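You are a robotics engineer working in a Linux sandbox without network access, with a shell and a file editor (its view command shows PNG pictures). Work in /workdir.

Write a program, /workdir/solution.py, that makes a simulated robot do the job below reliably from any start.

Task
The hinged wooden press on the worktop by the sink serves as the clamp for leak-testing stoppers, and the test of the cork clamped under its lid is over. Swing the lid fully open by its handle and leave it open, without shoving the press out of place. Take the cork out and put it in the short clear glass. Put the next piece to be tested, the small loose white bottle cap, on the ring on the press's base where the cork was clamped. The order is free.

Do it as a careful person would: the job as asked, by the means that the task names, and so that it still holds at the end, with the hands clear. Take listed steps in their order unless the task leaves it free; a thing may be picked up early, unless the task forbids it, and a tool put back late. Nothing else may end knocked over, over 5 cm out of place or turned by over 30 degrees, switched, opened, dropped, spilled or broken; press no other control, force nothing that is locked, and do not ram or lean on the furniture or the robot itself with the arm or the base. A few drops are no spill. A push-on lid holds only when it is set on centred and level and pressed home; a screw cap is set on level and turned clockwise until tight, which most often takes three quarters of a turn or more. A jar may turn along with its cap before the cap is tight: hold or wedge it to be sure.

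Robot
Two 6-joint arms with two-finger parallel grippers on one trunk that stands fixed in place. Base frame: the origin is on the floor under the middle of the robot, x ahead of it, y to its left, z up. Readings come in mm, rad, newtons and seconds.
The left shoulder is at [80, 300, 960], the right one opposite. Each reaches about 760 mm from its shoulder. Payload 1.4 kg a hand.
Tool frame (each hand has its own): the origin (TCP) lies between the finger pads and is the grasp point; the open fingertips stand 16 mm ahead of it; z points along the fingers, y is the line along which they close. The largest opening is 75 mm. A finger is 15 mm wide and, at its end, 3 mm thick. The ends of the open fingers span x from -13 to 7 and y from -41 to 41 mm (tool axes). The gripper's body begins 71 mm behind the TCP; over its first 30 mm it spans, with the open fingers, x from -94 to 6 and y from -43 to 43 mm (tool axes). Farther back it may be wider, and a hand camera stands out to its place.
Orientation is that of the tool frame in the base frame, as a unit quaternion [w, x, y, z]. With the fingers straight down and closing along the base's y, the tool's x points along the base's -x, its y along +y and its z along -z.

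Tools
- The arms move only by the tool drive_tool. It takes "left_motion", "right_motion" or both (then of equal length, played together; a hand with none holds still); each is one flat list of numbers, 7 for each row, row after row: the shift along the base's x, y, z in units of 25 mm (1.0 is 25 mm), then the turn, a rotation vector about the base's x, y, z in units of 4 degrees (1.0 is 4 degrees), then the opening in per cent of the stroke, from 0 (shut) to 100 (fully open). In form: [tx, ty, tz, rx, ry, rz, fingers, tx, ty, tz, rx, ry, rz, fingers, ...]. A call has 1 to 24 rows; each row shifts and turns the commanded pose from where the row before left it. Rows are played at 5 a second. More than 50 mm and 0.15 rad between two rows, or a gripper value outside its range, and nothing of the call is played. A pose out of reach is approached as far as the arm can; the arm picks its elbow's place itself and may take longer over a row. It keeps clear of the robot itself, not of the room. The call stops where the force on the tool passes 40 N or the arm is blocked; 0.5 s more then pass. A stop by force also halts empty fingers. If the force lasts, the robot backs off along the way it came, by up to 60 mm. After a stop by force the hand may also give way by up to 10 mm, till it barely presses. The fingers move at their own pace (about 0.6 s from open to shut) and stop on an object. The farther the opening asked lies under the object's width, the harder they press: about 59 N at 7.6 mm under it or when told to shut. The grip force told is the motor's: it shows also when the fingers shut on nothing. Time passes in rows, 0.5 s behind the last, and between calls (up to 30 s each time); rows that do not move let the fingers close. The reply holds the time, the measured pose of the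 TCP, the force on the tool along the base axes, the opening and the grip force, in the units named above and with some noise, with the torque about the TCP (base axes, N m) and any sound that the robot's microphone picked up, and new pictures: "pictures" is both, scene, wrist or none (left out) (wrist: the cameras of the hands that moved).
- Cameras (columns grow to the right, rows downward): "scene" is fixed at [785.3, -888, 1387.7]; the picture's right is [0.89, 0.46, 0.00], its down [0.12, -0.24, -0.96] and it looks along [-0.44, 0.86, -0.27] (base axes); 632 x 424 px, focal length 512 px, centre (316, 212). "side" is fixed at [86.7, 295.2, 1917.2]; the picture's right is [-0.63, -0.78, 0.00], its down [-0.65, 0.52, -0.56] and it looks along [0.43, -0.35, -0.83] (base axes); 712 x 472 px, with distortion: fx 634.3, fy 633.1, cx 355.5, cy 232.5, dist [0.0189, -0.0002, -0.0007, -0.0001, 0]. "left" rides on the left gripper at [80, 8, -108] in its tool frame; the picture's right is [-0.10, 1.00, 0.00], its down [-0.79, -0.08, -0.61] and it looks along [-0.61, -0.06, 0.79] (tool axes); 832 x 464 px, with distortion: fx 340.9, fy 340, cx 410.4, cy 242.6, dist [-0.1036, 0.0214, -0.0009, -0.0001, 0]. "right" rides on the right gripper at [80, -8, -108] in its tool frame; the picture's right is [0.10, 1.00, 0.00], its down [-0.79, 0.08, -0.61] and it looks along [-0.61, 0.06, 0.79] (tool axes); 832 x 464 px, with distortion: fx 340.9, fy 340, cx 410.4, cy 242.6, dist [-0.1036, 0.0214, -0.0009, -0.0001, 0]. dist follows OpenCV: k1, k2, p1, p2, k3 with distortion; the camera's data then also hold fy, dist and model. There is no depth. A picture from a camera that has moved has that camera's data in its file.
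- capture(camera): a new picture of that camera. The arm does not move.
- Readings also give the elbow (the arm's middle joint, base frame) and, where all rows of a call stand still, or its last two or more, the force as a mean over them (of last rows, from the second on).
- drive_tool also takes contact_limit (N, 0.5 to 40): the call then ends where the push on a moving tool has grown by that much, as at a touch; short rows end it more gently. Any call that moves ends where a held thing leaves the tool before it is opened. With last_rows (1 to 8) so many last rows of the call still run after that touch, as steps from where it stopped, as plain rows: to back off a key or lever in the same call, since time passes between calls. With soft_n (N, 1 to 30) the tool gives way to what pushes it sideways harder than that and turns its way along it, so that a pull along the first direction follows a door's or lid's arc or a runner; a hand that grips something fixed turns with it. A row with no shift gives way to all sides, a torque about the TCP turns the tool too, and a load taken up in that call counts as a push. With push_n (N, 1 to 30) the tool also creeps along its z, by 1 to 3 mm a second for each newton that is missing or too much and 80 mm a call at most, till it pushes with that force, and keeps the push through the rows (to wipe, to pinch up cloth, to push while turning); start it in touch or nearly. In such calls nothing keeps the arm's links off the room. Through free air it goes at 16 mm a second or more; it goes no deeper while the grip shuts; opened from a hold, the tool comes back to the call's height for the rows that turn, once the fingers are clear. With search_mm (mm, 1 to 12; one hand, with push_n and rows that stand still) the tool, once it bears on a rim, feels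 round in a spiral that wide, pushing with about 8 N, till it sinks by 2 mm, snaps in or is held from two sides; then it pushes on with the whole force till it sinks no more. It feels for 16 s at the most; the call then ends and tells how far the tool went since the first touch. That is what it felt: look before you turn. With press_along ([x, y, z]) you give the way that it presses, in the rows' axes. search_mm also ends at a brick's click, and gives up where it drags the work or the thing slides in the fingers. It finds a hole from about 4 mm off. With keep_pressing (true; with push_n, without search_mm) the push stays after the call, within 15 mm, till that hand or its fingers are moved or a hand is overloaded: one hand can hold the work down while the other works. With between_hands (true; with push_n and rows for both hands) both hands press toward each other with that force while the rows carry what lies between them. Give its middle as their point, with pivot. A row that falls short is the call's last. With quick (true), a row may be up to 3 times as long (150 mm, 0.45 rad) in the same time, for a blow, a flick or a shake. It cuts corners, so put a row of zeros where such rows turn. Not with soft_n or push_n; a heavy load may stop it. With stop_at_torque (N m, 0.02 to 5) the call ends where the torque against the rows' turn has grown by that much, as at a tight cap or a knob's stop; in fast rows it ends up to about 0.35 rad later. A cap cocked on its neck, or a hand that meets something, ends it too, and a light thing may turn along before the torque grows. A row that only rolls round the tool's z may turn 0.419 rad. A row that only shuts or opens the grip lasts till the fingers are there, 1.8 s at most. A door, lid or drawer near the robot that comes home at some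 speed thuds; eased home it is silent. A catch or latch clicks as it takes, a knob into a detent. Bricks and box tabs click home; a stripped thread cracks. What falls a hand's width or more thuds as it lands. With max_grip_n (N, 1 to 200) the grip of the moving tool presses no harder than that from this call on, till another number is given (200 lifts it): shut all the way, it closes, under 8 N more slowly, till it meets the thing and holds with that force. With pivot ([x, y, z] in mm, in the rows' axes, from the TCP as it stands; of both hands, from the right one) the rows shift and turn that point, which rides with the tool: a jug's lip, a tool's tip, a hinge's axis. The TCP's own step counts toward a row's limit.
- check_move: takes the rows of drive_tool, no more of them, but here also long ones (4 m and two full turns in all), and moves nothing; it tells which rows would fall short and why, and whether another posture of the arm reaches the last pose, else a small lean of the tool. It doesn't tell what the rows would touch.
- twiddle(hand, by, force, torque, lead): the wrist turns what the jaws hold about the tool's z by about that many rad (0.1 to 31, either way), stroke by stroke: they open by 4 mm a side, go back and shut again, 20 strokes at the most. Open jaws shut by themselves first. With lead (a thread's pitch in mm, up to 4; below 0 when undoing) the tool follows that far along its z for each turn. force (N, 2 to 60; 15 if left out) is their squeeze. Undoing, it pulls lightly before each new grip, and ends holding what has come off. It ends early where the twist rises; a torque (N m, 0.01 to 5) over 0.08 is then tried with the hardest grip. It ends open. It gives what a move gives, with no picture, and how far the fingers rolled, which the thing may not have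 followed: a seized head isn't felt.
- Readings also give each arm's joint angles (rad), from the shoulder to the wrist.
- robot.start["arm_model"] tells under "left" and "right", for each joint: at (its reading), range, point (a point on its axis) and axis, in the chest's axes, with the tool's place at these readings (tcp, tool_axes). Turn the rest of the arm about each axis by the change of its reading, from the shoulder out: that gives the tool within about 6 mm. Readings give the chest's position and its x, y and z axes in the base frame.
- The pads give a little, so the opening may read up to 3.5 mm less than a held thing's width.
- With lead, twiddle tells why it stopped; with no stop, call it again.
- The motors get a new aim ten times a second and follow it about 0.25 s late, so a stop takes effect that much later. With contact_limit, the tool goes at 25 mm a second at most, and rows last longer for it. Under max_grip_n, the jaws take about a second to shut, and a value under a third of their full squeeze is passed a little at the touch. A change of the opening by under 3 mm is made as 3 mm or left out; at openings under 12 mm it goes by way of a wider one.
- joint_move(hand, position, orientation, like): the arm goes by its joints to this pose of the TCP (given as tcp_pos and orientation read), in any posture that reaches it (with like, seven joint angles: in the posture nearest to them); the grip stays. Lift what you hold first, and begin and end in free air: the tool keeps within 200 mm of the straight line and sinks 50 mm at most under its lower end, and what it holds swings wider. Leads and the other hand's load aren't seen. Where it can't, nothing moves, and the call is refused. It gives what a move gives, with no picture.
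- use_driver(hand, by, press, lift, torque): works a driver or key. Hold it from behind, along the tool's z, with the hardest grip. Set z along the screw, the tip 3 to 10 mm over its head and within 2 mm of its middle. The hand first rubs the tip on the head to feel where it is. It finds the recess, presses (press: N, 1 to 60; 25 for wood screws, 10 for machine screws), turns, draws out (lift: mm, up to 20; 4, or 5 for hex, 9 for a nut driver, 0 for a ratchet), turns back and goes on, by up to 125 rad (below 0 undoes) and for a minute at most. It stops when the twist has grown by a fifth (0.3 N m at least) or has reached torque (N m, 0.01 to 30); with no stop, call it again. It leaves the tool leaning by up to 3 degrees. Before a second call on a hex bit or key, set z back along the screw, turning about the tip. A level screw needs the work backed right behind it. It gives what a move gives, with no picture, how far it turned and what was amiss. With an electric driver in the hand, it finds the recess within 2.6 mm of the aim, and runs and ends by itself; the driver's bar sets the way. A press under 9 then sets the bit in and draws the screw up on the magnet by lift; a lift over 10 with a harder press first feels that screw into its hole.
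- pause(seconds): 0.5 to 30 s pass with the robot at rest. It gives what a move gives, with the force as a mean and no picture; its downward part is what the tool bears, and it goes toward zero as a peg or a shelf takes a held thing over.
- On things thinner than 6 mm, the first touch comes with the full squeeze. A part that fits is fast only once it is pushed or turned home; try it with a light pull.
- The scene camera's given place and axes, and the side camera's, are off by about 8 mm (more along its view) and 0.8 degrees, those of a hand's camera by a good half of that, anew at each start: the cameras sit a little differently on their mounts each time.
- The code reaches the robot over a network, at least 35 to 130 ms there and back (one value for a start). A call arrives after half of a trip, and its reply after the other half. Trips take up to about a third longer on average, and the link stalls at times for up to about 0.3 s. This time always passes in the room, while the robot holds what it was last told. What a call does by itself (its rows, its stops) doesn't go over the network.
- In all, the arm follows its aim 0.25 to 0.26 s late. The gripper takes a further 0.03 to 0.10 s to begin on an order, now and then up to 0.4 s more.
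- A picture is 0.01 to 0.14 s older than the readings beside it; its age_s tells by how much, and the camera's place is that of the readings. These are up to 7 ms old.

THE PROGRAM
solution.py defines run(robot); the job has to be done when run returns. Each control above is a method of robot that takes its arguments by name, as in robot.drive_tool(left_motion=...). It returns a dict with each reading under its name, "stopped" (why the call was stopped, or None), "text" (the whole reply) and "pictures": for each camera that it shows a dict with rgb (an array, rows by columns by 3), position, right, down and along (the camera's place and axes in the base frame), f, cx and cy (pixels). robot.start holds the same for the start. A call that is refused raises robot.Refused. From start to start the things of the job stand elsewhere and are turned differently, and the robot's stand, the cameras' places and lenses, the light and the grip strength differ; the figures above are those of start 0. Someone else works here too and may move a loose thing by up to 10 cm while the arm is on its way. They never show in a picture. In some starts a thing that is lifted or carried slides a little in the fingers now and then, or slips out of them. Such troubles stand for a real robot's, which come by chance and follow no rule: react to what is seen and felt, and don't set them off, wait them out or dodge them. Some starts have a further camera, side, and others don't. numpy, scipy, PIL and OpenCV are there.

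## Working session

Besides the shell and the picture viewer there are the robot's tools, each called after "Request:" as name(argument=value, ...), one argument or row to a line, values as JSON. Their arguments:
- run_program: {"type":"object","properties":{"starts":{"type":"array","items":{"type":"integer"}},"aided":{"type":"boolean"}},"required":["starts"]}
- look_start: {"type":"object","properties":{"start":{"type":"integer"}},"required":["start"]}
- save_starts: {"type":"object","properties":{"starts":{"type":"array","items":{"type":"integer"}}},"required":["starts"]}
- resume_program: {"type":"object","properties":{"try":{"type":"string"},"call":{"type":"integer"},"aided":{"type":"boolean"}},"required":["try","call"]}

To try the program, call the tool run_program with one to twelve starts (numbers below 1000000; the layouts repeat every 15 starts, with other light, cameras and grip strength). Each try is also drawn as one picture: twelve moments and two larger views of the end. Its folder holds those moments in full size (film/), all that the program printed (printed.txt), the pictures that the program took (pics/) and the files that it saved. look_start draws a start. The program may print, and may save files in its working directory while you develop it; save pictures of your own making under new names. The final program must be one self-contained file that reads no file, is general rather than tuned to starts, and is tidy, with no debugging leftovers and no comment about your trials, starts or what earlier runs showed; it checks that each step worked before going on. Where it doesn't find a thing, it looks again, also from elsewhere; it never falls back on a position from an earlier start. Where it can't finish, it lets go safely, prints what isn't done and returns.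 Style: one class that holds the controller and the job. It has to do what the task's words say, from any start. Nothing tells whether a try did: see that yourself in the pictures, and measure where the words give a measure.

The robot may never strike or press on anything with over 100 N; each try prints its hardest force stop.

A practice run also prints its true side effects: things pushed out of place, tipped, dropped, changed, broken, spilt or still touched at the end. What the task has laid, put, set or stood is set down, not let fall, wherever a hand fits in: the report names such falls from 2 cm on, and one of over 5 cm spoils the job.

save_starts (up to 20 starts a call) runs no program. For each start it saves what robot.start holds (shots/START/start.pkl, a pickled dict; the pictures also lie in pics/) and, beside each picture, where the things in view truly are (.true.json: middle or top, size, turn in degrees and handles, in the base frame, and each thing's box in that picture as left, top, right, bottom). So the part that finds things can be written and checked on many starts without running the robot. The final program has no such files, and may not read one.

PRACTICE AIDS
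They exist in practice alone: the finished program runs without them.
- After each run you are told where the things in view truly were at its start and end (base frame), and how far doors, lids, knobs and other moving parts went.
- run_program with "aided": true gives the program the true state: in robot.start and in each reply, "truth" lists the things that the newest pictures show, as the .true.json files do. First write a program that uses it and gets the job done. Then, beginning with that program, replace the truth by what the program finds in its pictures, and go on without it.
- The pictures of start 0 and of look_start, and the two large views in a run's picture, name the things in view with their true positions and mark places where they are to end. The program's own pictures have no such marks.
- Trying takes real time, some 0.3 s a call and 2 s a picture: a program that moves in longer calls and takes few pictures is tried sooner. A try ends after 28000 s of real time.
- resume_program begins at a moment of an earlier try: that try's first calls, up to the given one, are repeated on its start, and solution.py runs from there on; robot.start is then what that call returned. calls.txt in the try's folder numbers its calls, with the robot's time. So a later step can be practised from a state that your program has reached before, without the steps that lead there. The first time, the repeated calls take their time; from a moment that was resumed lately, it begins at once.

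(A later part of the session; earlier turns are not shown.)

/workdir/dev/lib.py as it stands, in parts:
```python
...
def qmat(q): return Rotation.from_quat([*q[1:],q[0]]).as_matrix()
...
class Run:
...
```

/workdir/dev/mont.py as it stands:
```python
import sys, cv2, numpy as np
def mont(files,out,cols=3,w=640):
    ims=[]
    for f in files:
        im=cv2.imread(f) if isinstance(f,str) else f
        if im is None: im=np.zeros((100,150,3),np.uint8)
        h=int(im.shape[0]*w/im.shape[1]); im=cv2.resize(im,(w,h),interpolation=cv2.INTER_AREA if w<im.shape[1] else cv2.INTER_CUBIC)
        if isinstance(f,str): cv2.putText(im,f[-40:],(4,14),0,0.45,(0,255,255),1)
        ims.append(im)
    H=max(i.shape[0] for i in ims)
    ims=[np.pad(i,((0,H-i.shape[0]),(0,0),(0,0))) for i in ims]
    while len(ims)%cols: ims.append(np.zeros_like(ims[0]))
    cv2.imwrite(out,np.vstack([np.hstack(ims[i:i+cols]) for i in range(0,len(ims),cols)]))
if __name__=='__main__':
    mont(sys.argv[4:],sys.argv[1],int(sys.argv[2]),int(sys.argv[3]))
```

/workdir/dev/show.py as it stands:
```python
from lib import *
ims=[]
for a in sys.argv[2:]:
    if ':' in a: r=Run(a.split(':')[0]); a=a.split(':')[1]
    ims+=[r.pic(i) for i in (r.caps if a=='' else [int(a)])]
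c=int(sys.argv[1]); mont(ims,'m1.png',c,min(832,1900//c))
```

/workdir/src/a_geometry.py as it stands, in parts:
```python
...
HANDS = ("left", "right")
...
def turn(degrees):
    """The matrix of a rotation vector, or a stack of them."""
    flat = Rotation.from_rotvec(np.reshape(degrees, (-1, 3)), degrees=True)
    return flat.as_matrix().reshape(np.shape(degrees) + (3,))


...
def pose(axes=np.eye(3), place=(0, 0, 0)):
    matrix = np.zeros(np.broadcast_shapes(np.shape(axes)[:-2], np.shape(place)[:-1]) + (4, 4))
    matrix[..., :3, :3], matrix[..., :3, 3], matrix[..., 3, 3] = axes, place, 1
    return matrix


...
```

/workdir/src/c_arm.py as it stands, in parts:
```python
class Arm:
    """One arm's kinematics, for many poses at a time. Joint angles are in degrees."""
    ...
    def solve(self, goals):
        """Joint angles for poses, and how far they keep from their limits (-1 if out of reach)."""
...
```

```bash
cd /workdir/dev; python3 show.py 2 007_start0:5 6 75 78 007_start12:5 8; cat > t9.py <<'E'
from lib import *
r=Run(sys.argv[1]); st=r.log[0][2]; lo,hi=int(sys.argv[2]),int(sys.argv[3])
aim={h:pose(qmat(st[h+'_orientation']),st[h+'_tcp_pos']) for h in HANDS}; A={h:Arm(st,h) for h in HANDS}; prev={}
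np.set_printoptions(precision=2,suppress=True,linewidth=200,formatter={'float':lambda x:f'{x:6.2f}'})
for i,(n,k,l) in enumerate(r.log):
    if n!='drive_tool': continue
    h='left' if 'left_motion' in k else 'right'; R=np.reshape(k[h+'_motion'],(-1,7))
    for row in R: aim[h]=pose(turn(row[3:6]*4)@aim[h][:3,:3],aim[h][:3,3]+25*row[:3])
    T=pose(qmat(l[h+'_orientation']),l[h+'_tcp_pos']); qa,qm=A[h].solve(np.array([aim[h],T]))[0]; q=np.degrees(l[h+'_joint angles'])[[0,1,3,4,5,6]]
    if lo<=i<=hi and h in prev: print(i,h[0],len(R),'dcmd',25*R[:,:3].sum(0),'dpos',T[:3,3]-prev[h][2],'lead',aim[h][:3,3]-T[:3,3],'| dq cmd',(qa-prev[h][0])[:4],'lag',(qa-qm)[:4])
    prev[h]=(qa,qm,T[:3,3])
    if l['stopped'] or any('reach' in a for a in l): aim[h]=T
E
python3 t9.py 007_start4 24 101
```

```text
24 l 15 dcmd [-201.25 -61.70 -83.19] dpos [-202.00 -60.60 -82.20] lead [ -2.47   0.27   8.67] | dq cmd [ 17.93  -6.71 -20.51  87.65] lag [  0.29  -1.03  -0.00   0.06]
26 l 3 dcmd [ 42.51 -25.80 -48.33] dpos [ 40.80 -24.30 -39.10] lead [ -0.76  -1.22  -0.56] | dq cmd [  0.27   5.02   5.69 -14.71] lag [  0.18  -0.25   0.61  -0.48]
28 l 2 dcmd [ 14.31  -9.83 -21.01] dpos [ 11.40  -7.90 -21.00] lead [  2.15  -3.15  -0.58] | dq cmd [  0.21   4.21  -2.14  -2.07] lag [  0.21   0.41  -0.28  -0.65]
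30 l 2 dcmd [-12.16   6.68  20.44] dpos [ -7.20   3.70   9.60] lead [ -2.82  -0.18  10.26] | dq cmd [ -0.00  -3.11   0.45   2.66] lag [  0.17  -1.20   0.09   0.22]
31 l 2 dcmd [-42.37 -15.40   5.01] dpos [-43.60 -13.80  21.00] lead [ -1.58  -1.77  -5.73] | dq cmd [  3.61   3.26 -10.80  15.53] lag [  0.33   0.66  -0.17   0.44]
33 l 3 dcmd [  9.96 -10.18 -26.87] dpos [  8.30 -10.00 -25.00] lead [  0.08  -1.96  -7.60] | dq cmd [  0.39   1.78   3.40  -5.16] lag [  0.27   0.51   0.67  -0.60]
35 l 2 dcmd [ 15.63  -8.74 -23.03] dpos [ 12.90  -7.90 -29.10] lead [  2.81  -2.80  -1.53] | dq cmd [ -0.12   4.85  -3.16  -1.69] lag [  0.18   0.80  -0.91  -0.28]
37 l 2 dcmd [ 12.71  -6.62  -7.37] dpos [ 15.70  -8.70  -4.40] lead [ -0.18  -0.72  -4.50] | dq cmd [ -0.14   6.86 -10.96   4.10] lag [  0.11   0.82  -0.72   0.46]
38 l 1 dcmd [ -2.99   2.08  -2.97] dpos [ -2.40   1.90 -14.70] lead [ -0.78  -0.54   7.23] | dq cmd [ -0.02  -2.98   6.31  -3.34] lag [  0.15  -1.34   1.18  -0.78]
39 l 1 dcmd [ -0.59   0.18  11.73] dpos [ -0.60  -0.40  25.50] lead [ -0.77   0.05  -6.53] | dq cmd [  0.02   2.25  -7.05   4.80] lag [  0.09   0.42   0.42  -0.01]
40 l 1 dcmd [  0.01   0.58 -13.77] dpos [  0.10   1.00 -26.80] lead [ -0.86  -0.37   6.50] | dq cmd [ -0.06  -3.04   8.99  -5.95] lag [  0.14  -1.52   1.69  -1.11]
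42 l 6 dcmd [-35.68  22.42  68.77] dpos [-32.90  21.10  63.60] lead [ -2.78   1.32   5.17] | dq cmd [ -0.08  -9.76   2.55   7.21] lag [  0.06  -0.64  -0.10   0.64]
43 l 1 dcmd [  0.80  -0.84   0.88] dpos [ -0.80   0.80   2.20] lead [ -1.17  -0.32   3.85] | dq cmd [  0.03   0.68  -1.40   0.72] lag [  0.13  -0.09  -0.69   0.57]
45 l 2 dcmd [ 11.09  -6.99 -17.43] dpos [  7.30  -6.10  -8.60] lead [  2.61  -1.21  -4.98] | dq cmd [ -0.00   2.89  -0.85  -2.03] lag [  0.01   1.11  -0.90   0.09]
47 l 3 dcmd [ 16.45  -9.13 -30.42] dpos [ 16.70  -8.90 -30.10] lead [  2.36  -1.44  -5.30] | dq cmd [ -0.12   4.09  -0.06  -4.02] lag [  0.03   0.72  -0.07  -0.57]
49 l 2 dcmd [ 10.14  -4.77 -13.92] dpos [  9.00  -4.90 -16.80] lead [  3.51  -1.31  -2.41] | dq cmd [ -0.15   3.72  -3.56  -0.17] lag [ -0.07   1.17  -1.51   0.14]
50 l 1 dcmd [  1.14   0.13   2.88] dpos [  3.70  -2.10   5.40] lead [  0.95   0.92  -4.93] | dq cmd [ -0.08   1.14  -2.82   1.68] lag [ -0.12   0.77  -0.52   0.32]
51 l 1 dcmd [ -2.56   2.23  -2.52] dpos [ -2.40   2.10 -14.50] lead [  0.79   1.06   7.05] | dq cmd [ -0.06  -2.45   5.17  -2.71] lag [ -0.15  -0.87   0.32  -0.29]
52 l 1 dcmd [ -0.16   0.13  11.98] dpos [  0.50  -0.20  28.00] lead [  0.14   1.39  -8.96] | dq cmd [ -0.00   2.40  -7.38   4.97] lag [ -0.13   0.88  -0.03   0.31]
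53 l 2 dcmd [ -0.66   0.33 -16.02] dpos [ -0.70   0.20 -28.80] lead [  0.18   1.52   3.82] | dq cmd [  0.01  -3.44  10.22  -6.78] lag [ -0.16  -0.62   0.41  -0.15]
55 l 1 dcmd [  0.56   0.42  13.98] dpos [ -0.10   1.10  24.50] lead [  0.84   0.84  -6.70] | dq cmd [ -0.07   2.51  -7.96   5.45] lag [ -0.11   1.64  -1.93   1.33]
56 l 1 dcmd [  0.66  -0.68 -10.52] dpos [  0.50  -0.30 -15.40] lead [  0.99   0.47  -1.82] | dq cmd [  0.03  -1.44   5.20  -3.74] lag [ -0.14   0.01   0.41  -0.44]
57 l 1 dcmd [  0.16  -0.38   4.88] dpos [  0.20  -0.40   6.30] lead [  0.95   0.49  -3.24] | dq cmd [  0.03   1.03  -3.06   2.03] lag [ -0.11   1.01  -1.33   0.82]
58 l 2 dcmd [  0.00   0.00   0.00] dpos [  1.00   0.20  -5.00] lead [ -0.05   0.29   1.76] | dq cmd [  0.00   0.00   0.00   0.00] lag [ -0.05  -0.11  -0.15   0.14]
59 l 2 dcmd [  0.00   0.00   0.00] dpos [  0.00   0.10   0.00] lead [ -0.05   0.19   1.76] | dq cmd [  0.00   0.00   0.00   0.00] lag [ -0.04  -0.08  -0.21   0.17]
60 l 5 dcmd [-36.86  18.87  58.86] dpos [-33.10  18.30  56.70] lead [ -3.82   0.76   3.92] | dq cmd [  0.42 -10.13   4.11   6.02] lag [  0.17  -0.86   0.54   0.36]
61 l 13 dcmd [-81.41 246.80  11.19] dpos [-81.80 246.50  14.70] lead [ -3.43   1.06   0.41] | dq cmd [-26.44 -23.40  28.40  14.01] lag [ -0.13  -0.97   1.23  -0.34]
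63 l 2 dcmd [ -5.68   7.93 -17.08] dpos [ -8.70   9.00 -17.90] lead [ -0.41  -0.01   1.23] | dq cmd [ -1.17  -2.87   7.84  -4.97] lag [ -0.10  -0.85   0.90  -0.83]
65 l 3 dcmd [  3.00  -1.01 -33.03] dpos [  2.40  -0.20 -32.70] lead [  0.19  -0.82   0.90] | dq cmd [  0.12  -0.68   8.49  -7.82] lag [  0.02  -0.58   0.61  -0.69]
67 l 2 dcmd [  0.60  -0.81 -15.33] dpos [  0.80  -0.30 -14.80] lead [ -0.01  -1.33   0.38] | dq cmd [  0.12  -0.12   3.65  -3.53] lag [  0.09  -0.62   0.78  -0.82]
69 l 1 dcmd [ -0.20  -0.51 -10.53] dpos [  0.10  -0.40 -10.30] lead [ -0.31  -1.44   0.15] | dq cmd [  0.08  -0.10   2.52  -2.42] lag [  0.11  -0.68   0.90  -0.89]
70 l 2 dcmd [  0.00   0.00   0.00] dpos [ -0.10  -0.40  -0.10] lead [ -0.21  -1.04   0.25] | dq cmd [  0.00   0.00   0.00   0.00] lag [  0.16  -0.66   0.85  -0.85]
71 l 2 dcmd [  0.00   0.00   0.00] dpos [  0.00  -0.30   0.00] lead [ -0.21  -0.74   0.25] | dq cmd [  0.00   0.00   0.00   0.00] lag [  0.11  -0.66   0.86  -0.85]
72 l 6 dcmd [  0.00   0.00  76.21] dpos [ -1.00  -0.10  78.60] lead [  0.79  -0.64  -2.14] | dq cmd [  0.01   3.82 -22.70  19.54] lag [  0.08   0.69  -0.48   0.37]
73 l 3 dcmd [-68.59   7.07  58.98] dpos [-65.70   6.60  57.60] lead [ -2.11  -0.17  -0.75] | dq cmd [ -0.19 -19.44   9.85   0.93] lag [  0.13  -0.33   0.46   0.08]
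75 l 9 dcmd [187.54 -184.40 -92.49] dpos [181.90 -181.30 -92.00] lead [  3.53  -3.27  -1.24] | dq cmd [ 18.52  28.48  -5.68 -41.81] lag [  0.20   0.66  -0.43  -0.72]
77 l 1 dcmd [  3.53  -3.27  -1.24] dpos [  4.80  -4.00  -0.10] lead [  2.26  -2.55  -2.38] | dq cmd [  0.20   1.15  -1.45   0.29] lag [  0.25   0.54  -0.16  -0.59]
78 l 2 dcmd [-39.44  18.77  43.73] dpos [-37.40  16.70  44.20] lead [  0.22  -0.48  -2.85] | dq cmd [ -0.20   1.58 -17.07  24.49] lag [  0.10   0.66  -0.61   0.55]
80 l 9 dcmd [-203.52 150.67  45.75] dpos [-201.50 149.20  45.50] lead [ -1.80   0.99  -2.60] | dq cmd [-13.34 -52.14  45.55   5.59] lag [ -0.15   0.17   0.16   0.55]
81 r 6 dcmd [138.08  21.48 -115.52] dpos [138.50  21.70 -111.50] lead [ -0.22   0.59  -3.72] | dq cmd [ -0.41  18.23  17.14 -43.37] lag [  0.18  -0.06   1.01  -1.13]
83 r 1 dcmd [ -0.22   0.59  -3.72] dpos [ -0.40   0.30  -2.60] lead [ -0.03   0.88  -4.83] | dq cmd [  0.12   0.08   0.78  -0.86] lag [  0.22   0.03   1.17  -1.38]
84 r 1 dcmd [ 20.36 -24.42   2.52] dpos [ 15.10 -24.00  -6.00] lead [  5.23   0.46   3.68] | dq cmd [ -3.90   2.23  -1.60  -2.63] lag [  0.05   0.07  -0.13  -1.33]
86 r 2 dcmd [ 23.79   4.18 -13.41] dpos [ 24.50   3.60 -11.40] lead [  4.52   1.03   1.67] | dq cmd [  0.29   5.71  -2.80  -2.91] lag [  0.15   0.18   0.06  -1.39]
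88 r 2 dcmd [ 17.76   3.91 -20.60] dpos [ 17.50   3.20 -20.00] lead [  4.78   1.74   1.07] | dq cmd [  0.32   4.89  -0.72  -4.17] lag [  0.31   0.30   0.04  -1.48]
90 r 2 dcmd [ 13.43   3.42 -13.37] dpos [ 13.70   3.20 -13.20] lead [  4.50   1.96   0.91] | dq cmd [  0.29   3.71  -1.33  -2.37] lag [  0.38   0.28   0.09  -1.50]
92 r 2 dcmd [  0.00   0.00   0.00] dpos [  2.60   0.20   1.00] lead [  1.90   1.76  -0.09] | dq cmd [  0.00   0.00   0.00   0.00] lag [  0.38   0.01   0.45  -1.23]
93 r 2 dcmd [  0.00   0.00   0.00] dpos [  0.00   0.00   0.00] lead [  1.90   1.76  -0.09] | dq cmd [  0.00   0.00   0.00   0.00] lag [  0.38   0.01   0.45  -1.23]
94 r 5 dcmd [-53.07  -9.74  47.28] dpos [-47.60  -7.90  46.40] lead [ -3.56  -0.08   0.79] | dq cmd [ -0.63 -13.85   4.43   9.43] lag [  0.12  -0.97   0.93  -0.21]
95 r 13 dcmd [ 93.20 240.18  21.95] dpos [ 91.40 238.10  26.30] lead [ -1.77   2.00  -3.56] | dq cmd [ 23.46  40.07 -59.31  20.24] lag [  0.34  -0.72   2.15  -1.64]
97 r 2 dcmd [ 10.84  17.57 -18.70] dpos [ 10.20  18.00 -17.80] lead [ -1.13   1.57  -4.46] | dq cmd [  1.13   5.16  -4.51  -0.64] lag [  0.34  -0.82   2.62  -2.07]
99 r 2 dcmd [ 12.78   6.79 -15.43] dpos [ 11.80   6.80 -15.90] lead [ -0.14   1.56  -3.99] | dq cmd [ -0.07   4.59  -4.60   0.00] lag [  0.33  -0.66   2.31  -2.01]
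101 r 2 dcmd [ 10.40   5.41  -9.94] dpos [ 10.80   6.40  -8.50] lead [ -0.54   0.58  -5.43] | dq cmd [ -0.07   4.48  -5.91   1.43] lag [  0.25  -0.66   2.47  -1.79]
```

View /workdir/dev/m1.png

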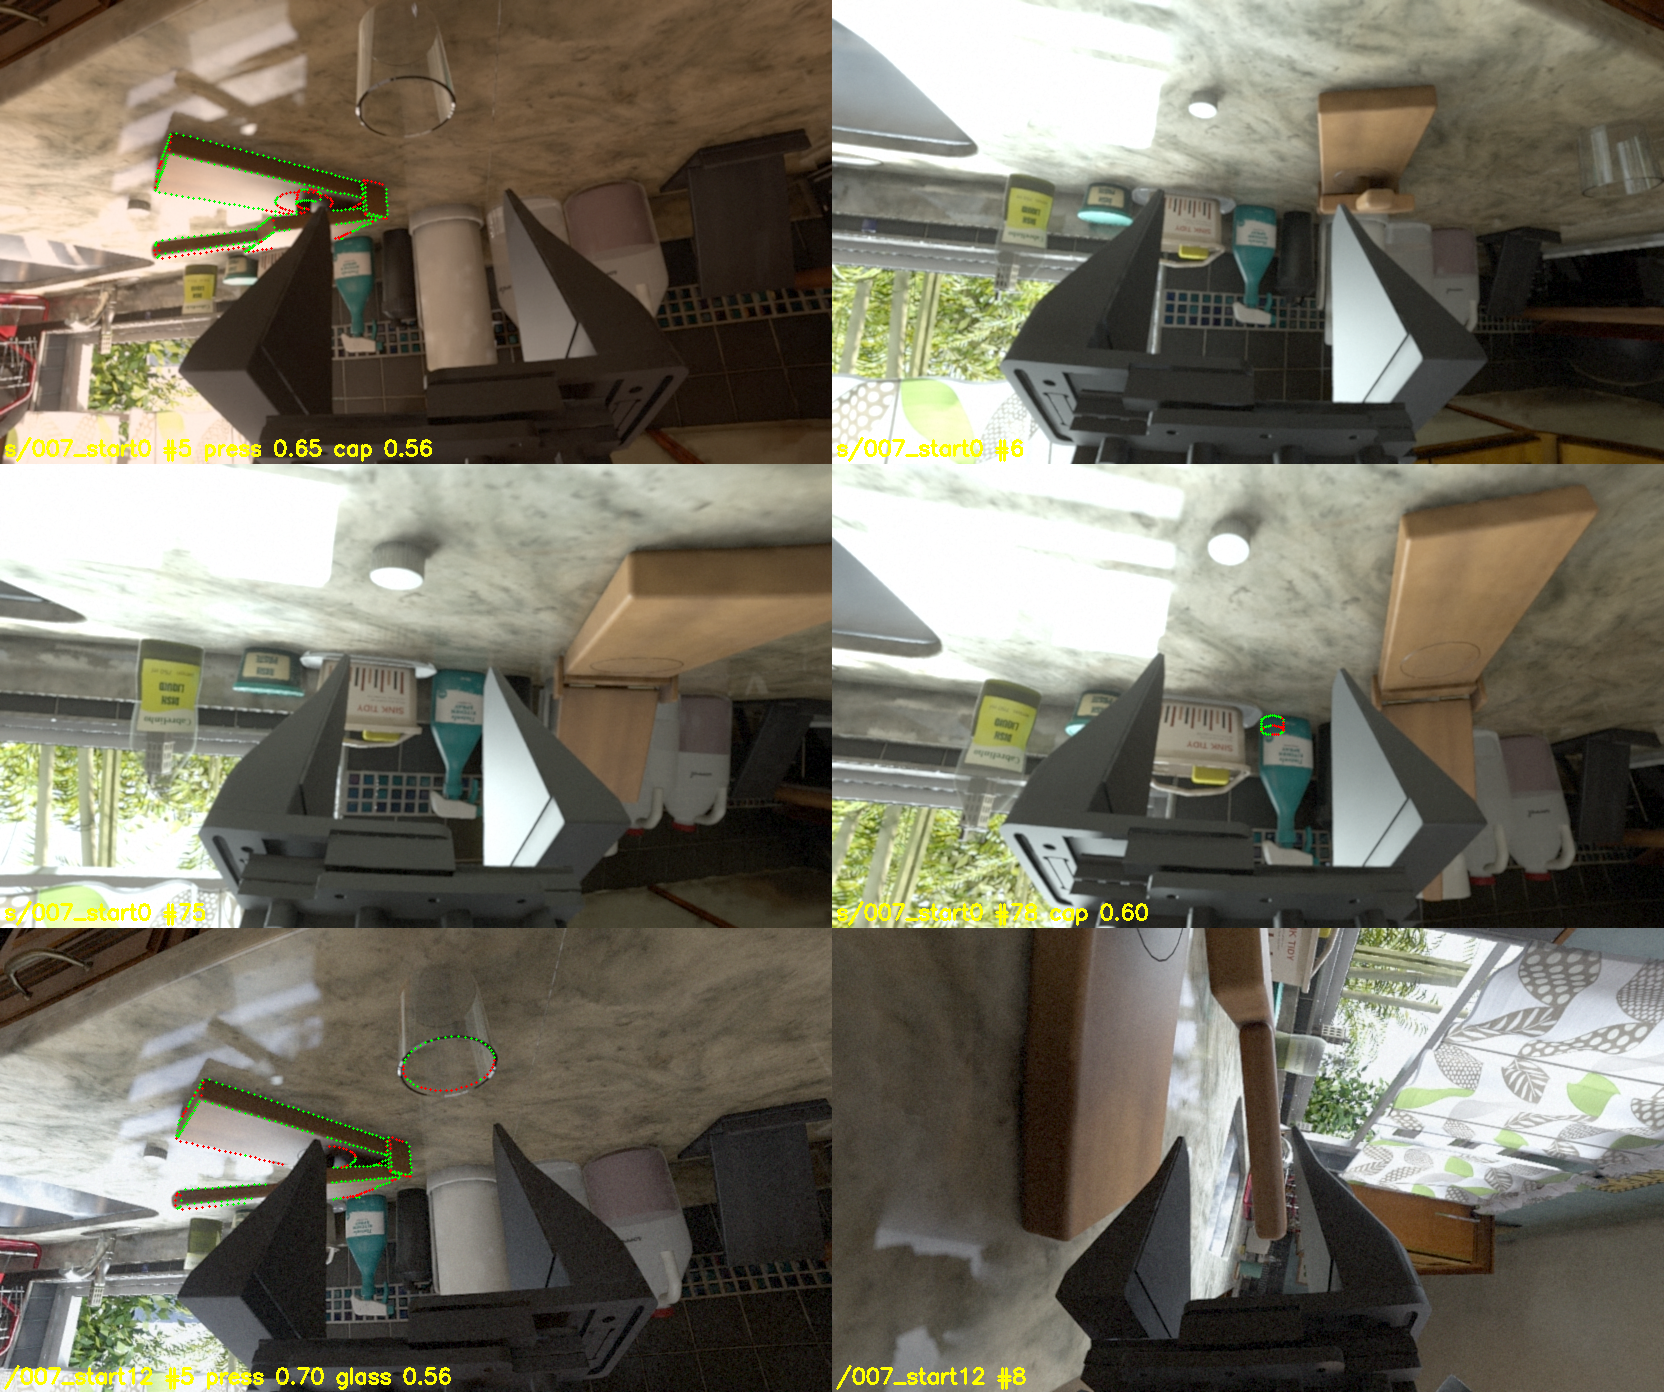

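```bash
cd /workdir; ls; wc -l src/*.py dev/*.py; cat src/a_geometry.py
```

```text
dev
dev_list.py
pics
runs
shots
solution.py
src
start0
  232 src/a_geometry.py
  210 src/b_view.py
   63 src/c_arm.py
  555 src/d_job.py
   57 dev/fing.py
   59 dev/fit2.py
   45 dev/fitdims.py
   25 dev/geo.py
   90 dev/head.py
   46 dev/kin.py
   54 dev/lib.py
   15 dev/mont.py
    6 dev/show.py
    5 dev/sub.py
   31 dev/sw.py
   15 dev/t1.py
   27 dev/t2.py
   48 dev/t3.py
   22 dev/t4.py
   11 dev/t5.py
   11 dev/t6.py
   21 dev/t7.py
   11 dev/t8.py
   12 dev/t9.py
   14 dev/tips.py
   66 dev/wrap.py
 1751 total
"""Swing the press open, move its cork into the glass and set the white cap on the ring.

Things are found by laying their outlines over the pictures. Lengths are in mm, angles in
degrees, and poses are 4 x 4 matrices in the robot's base frame.
"""
import contextlib
import copy
import itertools
from collections import namedtuple
from functools import partial

import cv2
import numpy as np
from scipy.spatial.transform import Rotation

X, Y, Z = np.eye(3)
HANDS = ("left", "right")
WORKTOP = 920.0
WORK_AREA = np.array([(325, -620), (800, 620)])

# The press's frame lies on the worktop under the middle of the hinge, x towards the handle.
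# The lid's frame lies in the hinge. A box is (low corner, high corner, radius of its edges).
BOARD = ((24, -59, 0), (282, 59, 28), 2)
BRACKET = (((-16, -60, 0), (26.5, 60, 35), 2), ((-16, 61, 0), (27, 69, 56), 3),
           ((-16, -69, 0), (27, -61, 56), 3))
LID = ((3, -59.5, 1), (171, 59.5, 21.5), 2)
HANDLE = ((167, -13, 4.5), (290, 13, 21.5), 3)
HINGE = np.array([0.0, 0.0, 36.0])
RING, RING_RADIUS = np.array([92.0, 0.0, 28.0]), 42.0
LID_ON_CORK, LID_OPEN = 14.5, 112.0

# Round things have their frame in the middle, z along the axis.
Round = namedtuple("Round", "name foot_radius top_radius height")
CORK = Round("cork", 12.0, 10.0, 30.0)
CAP = Round("cap", 16.0, 16.0, 16.0)
GLASS = Round("glass", 31.0, 34.5, 75.0)
GLASS_FLOOR = 9.0

# The two edges of a finger that its camera sees: tool x, y outward from the pad, tool z.
FINGER_FRONT = np.array([(5.5, 0, 16), (5.5, 2.9, 15.8), (5.2, 4.7, 5), (4.8, 7.5, -8),
                         (5.5, 11.8, -22), (5.2, 18.5, -36), (6.5, 22.1, -50)])
FINGER_BACK = np.array([(-8.9, 0.6, 15), (-17, 0.5, 5), (-27.9, 1, -8), (-41.7, 2, -22),
                        (-52.9, 2.5, -36)])
STROKE = 75.0

# What an outline looks like: any step, wood against something else, a thin line, a dark inside.
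STEP, WOOD, LINE, DARK = range(4)
Outline = namedtuple("Outline", "points tangents outward kinds")


def unit(v):
    return v / np.maximum(np.linalg.norm(v, axis=-1, keepdims=True), 1e-9)


def turn(degrees):
    """The matrix of a rotation vector, or a stack of them."""
    flat = Rotation.from_rotvec(np.reshape(degrees, (-1, 3)), degrees=True)
    return flat.as_matrix().reshape(np.shape(degrees) + (3,))


def about(axis, degrees):
    return turn(np.multiply.outer(degrees, axis))


def turn_between(start, end):
    """The rotation vector that takes one set of axes to another."""
    return Rotation.from_matrix(end @ np.swapaxes(start, -1, -2)).as_rotvec(degrees=True)


def squared(axes):
    """The true rotation nearest to rounded axes."""
    return Rotation.from_matrix(axes).as_matrix()


def bearing(vector):
    return np.degrees(np.arctan2(vector[..., 1], vector[..., 0]))


def pose(axes=np.eye(3), place=(0, 0, 0)):
    matrix = np.zeros(np.broadcast_shapes(np.shape(axes)[:-2], np.shape(place)[:-1]) + (4, 4))
    matrix[..., :3, :3], matrix[..., :3, 3], matrix[..., 3, 3] = axes, place, 1
    return matrix


def shifted(frame, by):
    return pose(frame[..., :3, :3], frame[..., :3, 3] + by)


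def to_world(frame, points):
    """Points of a frame in the base frame; a stack of frames gives a stack of point sets."""
    place = frame[:3, 3] if frame.ndim == 2 else frame[..., None, :3, 3]
    return points @ np.swapaxes(frame[..., :3, :3], -1, -2) + place


def to_frame(frame, points):
    return to_world(np.linalg.inv(frame), points)


def grid(*axes):
    return np.stack(np.meshgrid(*axes, indexing="ij"), -1).reshape(-1, len(axes)).astype(float)


def leaning(heading, lean):
    """Tool axes with the fingers leaning from straight down towards a heading."""
    return about(Z, heading) @ about(-Y, lean) @ np.diag([-1.0, 1.0, -1.0])


def lid_frame(angle):
    return pose(about(-Y, angle), HINGE)


def press_boxes(angle):
    """The press's parts, each as (its frame in the press's, box)."""
    return ([(pose(), box) for box in (BOARD, *BRACKET)]
            + [(lid_frame(angle), box) for box in (LID, HANDLE)])


def box_distance(frame, box, points):
    low, high = np.array(box[0]), np.array(box[1])
    beyond = np.abs(to_frame(frame, points) - (low + high) / 2) - (high - low) / 2
    return np.linalg.norm(np.maximum(beyond, 0), axis=-1) + np.minimum(beyond.max(-1), 0)


def glass_distance(frame, points):
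    """How far points are from the glass's wall, inside or outside."""
    x, y, z = np.moveaxis(points - frame[:3, 3], -1, 0)
    radius = np.interp(z / GLASS.height, (-0.5, 0.5), (GLASS.foot_radius, GLASS.top_radius))
    return np.hypot(np.hypot(x, y) - radius, np.maximum(z - GLASS.height / 2, 0)) - 4


def half_height(thing, frame):
    """How far a round thing reaches below its middle."""
    upright = np.minimum(np.abs(frame[..., 2, 2]), 1)
    return upright * thing.height / 2 + np.sqrt(1 - upright ** 2) * thing.foot_radius


def ray_span(frame, box, eye, points):
    """Where the rays from the eye enter a box, with 1 at the points; infinite for a miss."""
    eye = to_frame(frame, eye)
    rays = to_frame(frame, points) - eye + 1e-9
    low, high = (np.array(box[0]) + 0.5 - eye) / rays, (np.array(box[1]) - 0.5 - eye) / rays
    enter, leave = np.minimum(low, high).max(-1), np.maximum(low, high).min(-1)
    return np.where(leave > np.maximum(enter, 0), enter, np.inf)


def join(outlines):
    return Outline(*(np.concatenate(field) for field in zip(*outlines)))


def select(outline, which):
    return Outline(*(field[which] for field in outline))


def thinned(outline, count):
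    return select(outline, slice(None, None, 1 + len(outline.kinds) // count))


def segment(start, end, outward, kind, spacing):
    count = max(2, round(np.linalg.norm(end - start) / spacing))
    shares = (np.arange(count)[:, None] + 0.5) / count
    return Outline(start + (end - start) * shares, np.tile(unit(end - start), (count, 1)),
                   np.tile(outward, (count, 1)), np.full(count, kind))


def circle(centre, radius, kind, count):
    angles = np.arange(count) * 2 * np.pi / count
    outward = np.c_[np.cos(angles), np.sin(angles), np.zeros(count)]
    return Outline(centre + radius * outward, np.cross(Z, outward), outward, np.full(count, kind))


def box_outline(frame, box, eye):
    """The edges of a rounded box that face the eye."""
    radius, axes = box[2], frame[:3, :3].T
    core = np.array([np.add(box[0], radius), np.subtract(box[1], radius)], float)
    pieces = []
    for along, first, second in itertools.product(range(3), (0, 1), (0, 1)):
        a, b = (along + 1) % 3, (along + 2) % 3
        ends = core.copy()
        ends[:, a], ends[:, b] = core[first, a], core[second, b]
        ends = to_world(frame, ends)
        faces = np.array([axes[a] * (2 * first - 1), axes[b] * (2 * second - 1)])
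        seen = np.sum(faces @ (eye - ends[0]) > radius)
        if not seen:
            continue
        outward = unit(faces.sum(0))
        if seen == 1:
            grazing = unit(np.cross(axes[along], eye - ends[0]))
            outward = grazing * np.sign(grazing @ outward)
        pieces.append(segment(*(ends + radius * outward), outward, WOOD if seen == 1 else STEP, 7))
    return join(pieces or [select(circle(Z, 1, STEP, 1), [])])


def press_outline(angle, eye):
    boxes = press_boxes(angle)
    parts = [box_outline(frame, box, eye) for frame, box in boxes]
    parts.append(circle(RING, RING_RADIUS, LINE, 40))
    owner = np.concatenate([np.full(len(part.kinds), i) for i, part in enumerate(parts)])
    outline = join(parts)
    spans = np.array([np.where(owner == i, np.inf, ray_span(frame, box, eye, outline.points))
                      for i, (frame, box) in enumerate(boxes)]).min(0)
    outline.kinds[(outline.kinds == WOOD) & np.isfinite(spans)] = STEP
    return select(outline, spans > 1)


def round_outline(thing, eye):
    """What the eye sees of a round thing; of the clear glass that is its rim."""
    top = Z * thing.height / 2
    if thing is GLASS:
        return circle(top, thing.top_radius, LINE, 48)
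    pieces = []
    for centre, radius in ((top, thing.top_radius), (-top, thing.foot_radius)):
        rim = circle(centre, radius, STEP, 32)
        wall_seen = np.sum(rim.outward * (eye - rim.points), 1) > 0
        pieces.append(select(rim, wall_seen | ((eye - centre) @ centre > 0)))
    spread = np.degrees(np.arccos(thing.foot_radius / max(np.hypot(*eye[:2]), thing.foot_radius)))
    for side in (-1, 1):
        outward = about(Z, bearing(eye) + side * spread) @ X
        pieces.append(segment(outward * thing.foot_radius - top, outward * thing.top_radius + top,
                              outward, STEP, 2.5))
    return join(pieces)


def finger_outline(opening):
    pieces = []
    for side in (-1, 1):
        for edge, outward in ((FINGER_FRONT, (0, side, 0.5)), (FINGER_BACK, (0, -side, 0))):
            line = (edge + Y * opening / 2) * (1, side, 1)
            pieces += [segment(a, b, np.array(outward, float), DARK, 1 if a[2] == 16 else 3)
                       for a, b in zip(line, line[1:])]
    return join(pieces)
```

```bash
cd /workdir; cat src/b_view.py
```

```text
Match = namedtuple("Match", "frame view score seen")


class View:
    """A picture with its camera. A hand's view also knows the tool's pose and opening."""

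    def __init__(self, picture):
        axes = np.c_[picture["right"], picture["down"], picture["along"]]
        self.camera = pose(squared(axes), picture["position"])
        self.focal = np.array([picture["f"], picture.get("fy", picture["f"])])
        self.centre = np.array([picture["cx"], picture["cy"]])
        self.lens = np.array(picture.get("dist", np.zeros(5)), float)
        self.tool = None
        self.rgb = np.asarray(picture["rgb"], np.float32)
        self.free = np.zeros(self.rgb.shape[:2], np.float32)
        self.free[3:-3, 3:-3] = 1
        self.fine, self.coarse = self.layers(0.8), self.layers(1.8)

    @property
    def eye(self):
        return self.camera[:3, 3]

    @property
    def pivot(self):
        """The point about which the camera's pose is uncertain."""
        return self.eye if self.tool is None else self.tool[:3, 3]

    def doubt(self, level, height, yaw=0.0):
        """The doubt about a thing's pose, with this camera's own, in the form that fit() takes."""
        aim = 0.6 if self.tool is None else 2.0
        return np.array([aim, aim, aim, level, level, height, yaw])

    def layers(self, blur):
        """Brightness, redness, yellowness and the brightness round about."""
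        red, green, blue = cv2.split(cv2.GaussianBlur(self.rgb, (0, 0), blur) + 12)
        light = 0.35 * red + 0.5 * green + 0.15 * blue
        return cv2.merge([light, np.log(red / green), np.log(green / blue),
                          cv2.GaussianBlur(light, (0, 0), 5)])

    def mask_fingers(self, opening):
        finger = np.vstack([FINGER_FRONT, FINGER_BACK, [(7, 25, -62), (7, 20, -80), (-60, 0, -80)]])
        covers = [(finger + Y * opening / 2) * (1, side, 1) for side in (-1, 1)]
        covers.append(grid((-60, 7), (-45, 45), (-56, -80)))
        for cover in covers:
            hull = cv2.convexHull(self.project(to_world(self.tool, cover)).astype(np.int32))
            cv2.fillConvexPoly(self.free, hull, 0)
            cv2.polylines(self.free, [hull], True, 0, 7)

    def project(self, points):
        local = to_frame(self.camera, points)
        depth = np.maximum(local[..., 2], 1e-3)
        x, y = np.clip(local[..., 0] / depth, -3, 3), np.clip(local[..., 1] / depth, -3, 3)
        k1, k2, p1, p2, k3 = self.lens
        square = x * x + y * y
        gain = 1 + square * (k1 + square * (k2 + square * k3)) + 2 * p1 * y + 2 * p2 * x
        bent = np.stack([x * gain + p2 * square, y * gain + p1 * square], -1)
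        return bent * self.focal + self.centre

    @staticmethod
    def sample(image, pixels):
        """The image's values at an array of pixels of any shape."""
        count = pixels.size // 2
        spots = np.resize(pixels.astype(np.float32), (count // 1024 + 1, 1024, 2))
        values = cv2.remap(image, spots, None, cv2.INTER_LINEAR, borderMode=cv2.BORDER_REPLICATE)
        layers = image.shape[2:]
        return values.reshape(-1, *layers)[:count].reshape(pixels.shape[:-1] + layers)

    def shows(self, points):
        return self.sample(self.free, self.project(points)) > 0.5

    def brownness(self, points):
        """How much redder than the worktop the picture is at these points; 1 is plainly brown."""
        worktop = grid(*np.linspace(*WORK_AREA, 40).T, [WORKTOP])
        redness = self.coarse[..., 1]
        usual = self.sample(redness, self.project(worktop[self.shows(worktop)]))
        usual = np.median(usual if len(usual) > 30 else redness)
        return self.sample(np.clip((redness - usual) / 0.12, 0, 1) * self.free, self.project(points))

    def trace(self, outline, frame):
        """An outline's pixels and its outward normals in the picture."""
        pixels, along, out = (self.project(to_world(frame, outline.points + 0.1 * way))
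                              for way in (0, outline.tangents, outline.outward))
        normals = unit((along - pixels)[..., ::-1] * (1, -1))
        return pixels, normals * np.where(np.sum(normals * (out - pixels), -1) < 0, -1, 1)[..., None]

    def strength(self, layers, pixels, normals, kinds, gap):
        """How strongly the picture shows edges of these kinds; 1 is a plain one."""
        inner, middle, outer = (self.sample(layers, pixels + k * gap * normals) for k in (-1, 0, 1))
        light, red, yellow, _ = np.moveaxis(inner - outer, -1, 0)
        light = light / middle[..., 3]
        step = np.sqrt(light ** 2 + 6 * red ** 2 + 2 * yellow ** 2)
        sides = (np.stack([inner[..., 0], outer[..., 0]]) - middle[..., 0]) / middle[..., 3]
        line = np.maximum(sides.min(0), -sides.max(0))
        by_kind = (step / 0.2, step * np.clip(red / 0.04, 0, 1) / 0.12, line / 0.1, -light / 0.25)
        return np.maximum(np.choose(kinds, by_kind), 0)

    def edges(self, pixels, normals, kinds, spread):
        """The likeliest edge near each pixel: its offset along the normal and its strength."""
        offsets = np.arange(-2.5 * spread - 1, 2.5 * spread + 1.1, 0.5)
        spots = pixels[:, None] + normals[:, None] * offsets[:, None]
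        beside = normals[:, None, ::-1] * (1.5, -1.5)
        gap = np.where(kinds == LINE, 3.5, 1.5)[:, None, None]
        found = np.mean([self.strength(self.fine, spots + k * beside, normals[:, None],
                                       kinds[:, None], gap) for k in (-1, 0, 1)], 0)
        before, here, after = found[:, :-2], found[:, 1:-1], found[:, 2:]
        peaks = np.where((here >= before) & (here > after), here, 0)
        best = np.argmax(np.tanh(peaks / 2) * np.exp(-(offsets[1:-1] / spread) ** 2 / 2), 1)
        rows = np.arange(len(best))
        bend = np.minimum(before + after - 2 * here, -1e-6)[rows, best]
        nudge = np.clip((before - after)[rows, best] / bend, -1, 1) / 4
        return offsets[1:-1][best] + nudge, peaks[rows, best]

    def varied(self, frame, change):
        """This view turned about its pivot, and the frame shifted and turned about the vertical."""
        view, swing = copy.copy(self), turn(change[:3])
        view.camera = pose(swing, self.pivot - swing @ self.pivot) @ self.camera
        return view, pose(about(Z, change[6]) @ frame[:3, :3], frame[:3, 3] + change[3:6])

    def visible(self, shape, frame):
        """The part of a shape's outline that lies in the open picture, and its share."""
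        outline = shape(to_frame(frame, self.eye))
        free = self.shows(to_world(frame, outline.points))
        return select(outline, free), free.mean()

    def fit(self, shape, frame, doubt, change=np.zeros(7), spreads=(6, 4, 2.5, 1.5, 1, 1)):
        """Lay a shape (eye -> outline) on the picture's edges.

        doubt holds the standard deviations of the seven changes that varied() takes.
        """
        doubt = np.maximum(doubt, 1e-3)
        for spread in (*spreads, None):
            view, placed = self.varied(frame, change)
            outline, seen = view.visible(shape, placed)
            if len(outline.kinds) < 12:
                return Match(placed, view, 0.0, seen)
            pixels, normals = view.trace(outline, placed)
            offsets, strength = view.edges(pixels, normals, outline.kinds, spread or 1)
            trust = np.minimum(strength, 1) ** 2
            if spread is None:
                return Match(placed, view, np.mean(trust * np.exp(-(offsets / 1.5) ** 2)), seen)
            slopes = []
            for nudge in np.eye(7) * 0.01:
                other, moved = self.varied(frame, change + nudge)
                motion = other.project(to_world(moved, outline.points)) - pixels
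                slopes.append(np.sum(motion * normals, 1) / 0.01)
            slopes, step = np.array(slopes), np.zeros(7)
            for _ in range(4):
                misfit = (offsets - step @ slopes) / spread
                weighted = slopes * trust / (1 + misfit ** 2) ** 2 / (1.5 * spread) ** 2
                step = np.linalg.solve(weighted @ slopes.T + np.diag(doubt ** -2),
                                       weighted @ offsets - change / doubt ** 2)
            change = change + step

    def settle(self, shape, frame, doubt, tries=4):
        """The best fit from the most promising of many changes within the doubt."""
        outline, seen = self.visible(shape, frame)
        if len(outline.kinds) < 12:
            return Match(frame, self, 0.0, seen)
        outline = thinned(outline, 160)
        _, normals = self.trace(outline, frame)
        draws = np.random.default_rng(0).normal(size=(2500, 7))
        changes = draws * doubt
        frames = pose(about(Z, changes[:, 6]) @ frame[:3, :3], frame[:3, 3] + changes[:, 3:6])
        points = to_world(frames, outline.points)
        pixels = self.project((points - self.pivot) @ turn(changes[:, :3]) + self.pivot)
        found = np.tanh(self.strength(self.coarse, pixels, normals, outline.kinds, 4) / 2)
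        scores = np.mean(found * self.sample(self.free, pixels), 1) - 0.002 * np.sum(draws ** 2, 1)
        return max((self.fit(shape, frame, doubt, changes[i])
                    for i in distinct_best(scores, pixels, 6, tries)), key=lambda match: match.score)

    def scan_round(self, thing, attitude, height, admits):
        """Promising poses of a round thing at a height, among the places that are admitted."""
        rays = grid(np.arange(-1.3, 1.3, 0.01), np.arange(-0.8, 0.8, 0.01), [1])
        rays = rays @ self.camera[:3, :3].T
        rays = rays[unit(rays)[:, 2] < -0.25]
        places = self.eye + rays * (height - self.eye[2]) / rays[:, 2:]
        near = np.linalg.norm(places - self.eye, axis=1) < 520
        places = places[near & self.shows(places) & admits(places)]
        frames = pose(about(Z, bearing(self.eye - places)) @ attitude, places)
        outline = thinned(round_outline(thing, np.array([250, 0, self.eye[2] - height]) @ attitude), 40)
        pixels, normals = self.trace(outline, frames)
        free = self.sample(self.free, pixels)
        found = np.tanh(self.strength(self.coarse, pixels, normals, outline.kinds, 4))
        scores = np.sum(found * free, 1) / np.maximum(free.sum(1), 0.8 * free.shape[1])
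        return frames[distinct_best(scores, pixels, 10, 5)]

    def scan_press(self, angle):
        """Promising poses of the press: wood within its shape and none round about."""
        middles = grid(*(np.arange(low, high, 12) for low, high in WORK_AREA.T), [WORKTOP])
        middles = middles[self.brownness(middles[:, None] + grid((-20, 20), (-20, 20), [20])).max(1) > 0.3]
        axes = about(Z, np.arange(0, 360, 8))
        frames = pose(axes, middles[:, None] - axes @ (140, 0, 0)).reshape(-1, 4, 4)
        inside = np.vstack([to_world(frame, grid(*np.linspace(*box[:2], 7)[1::2, :2].T, [box[1][2] - 9]))
                            for frame, box in ((pose(), BOARD), (lid_frame(angle), LID), (lid_frame(angle), HANDLE))])
        around = np.vstack([grid((0, 90, 180, 270), (-85, 85), [15]), grid((-45, 310), (-40, 40), [15])])
        points = to_world(frames, np.vstack([inside, around]))
        brown = self.brownness(points)
        scores = brown[:, :len(inside)].mean(1) - brown[:, len(inside):].mean(1)
        return frames[distinct_best(scores, points, 30, 6)]


def distinct_best(scores, point_sets, apart, count):
    """The indices of the best scores whose point sets lie apart from each other."""
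    left, chosen = np.argsort(-scores)[:3000], []
    while len(left) and len(chosen) < count:
        chosen.append(left[0])
        left = left[np.linalg.norm(point_sets[left] - point_sets[left[0]], axis=-1).mean(1) > apart]
    return chosen
```

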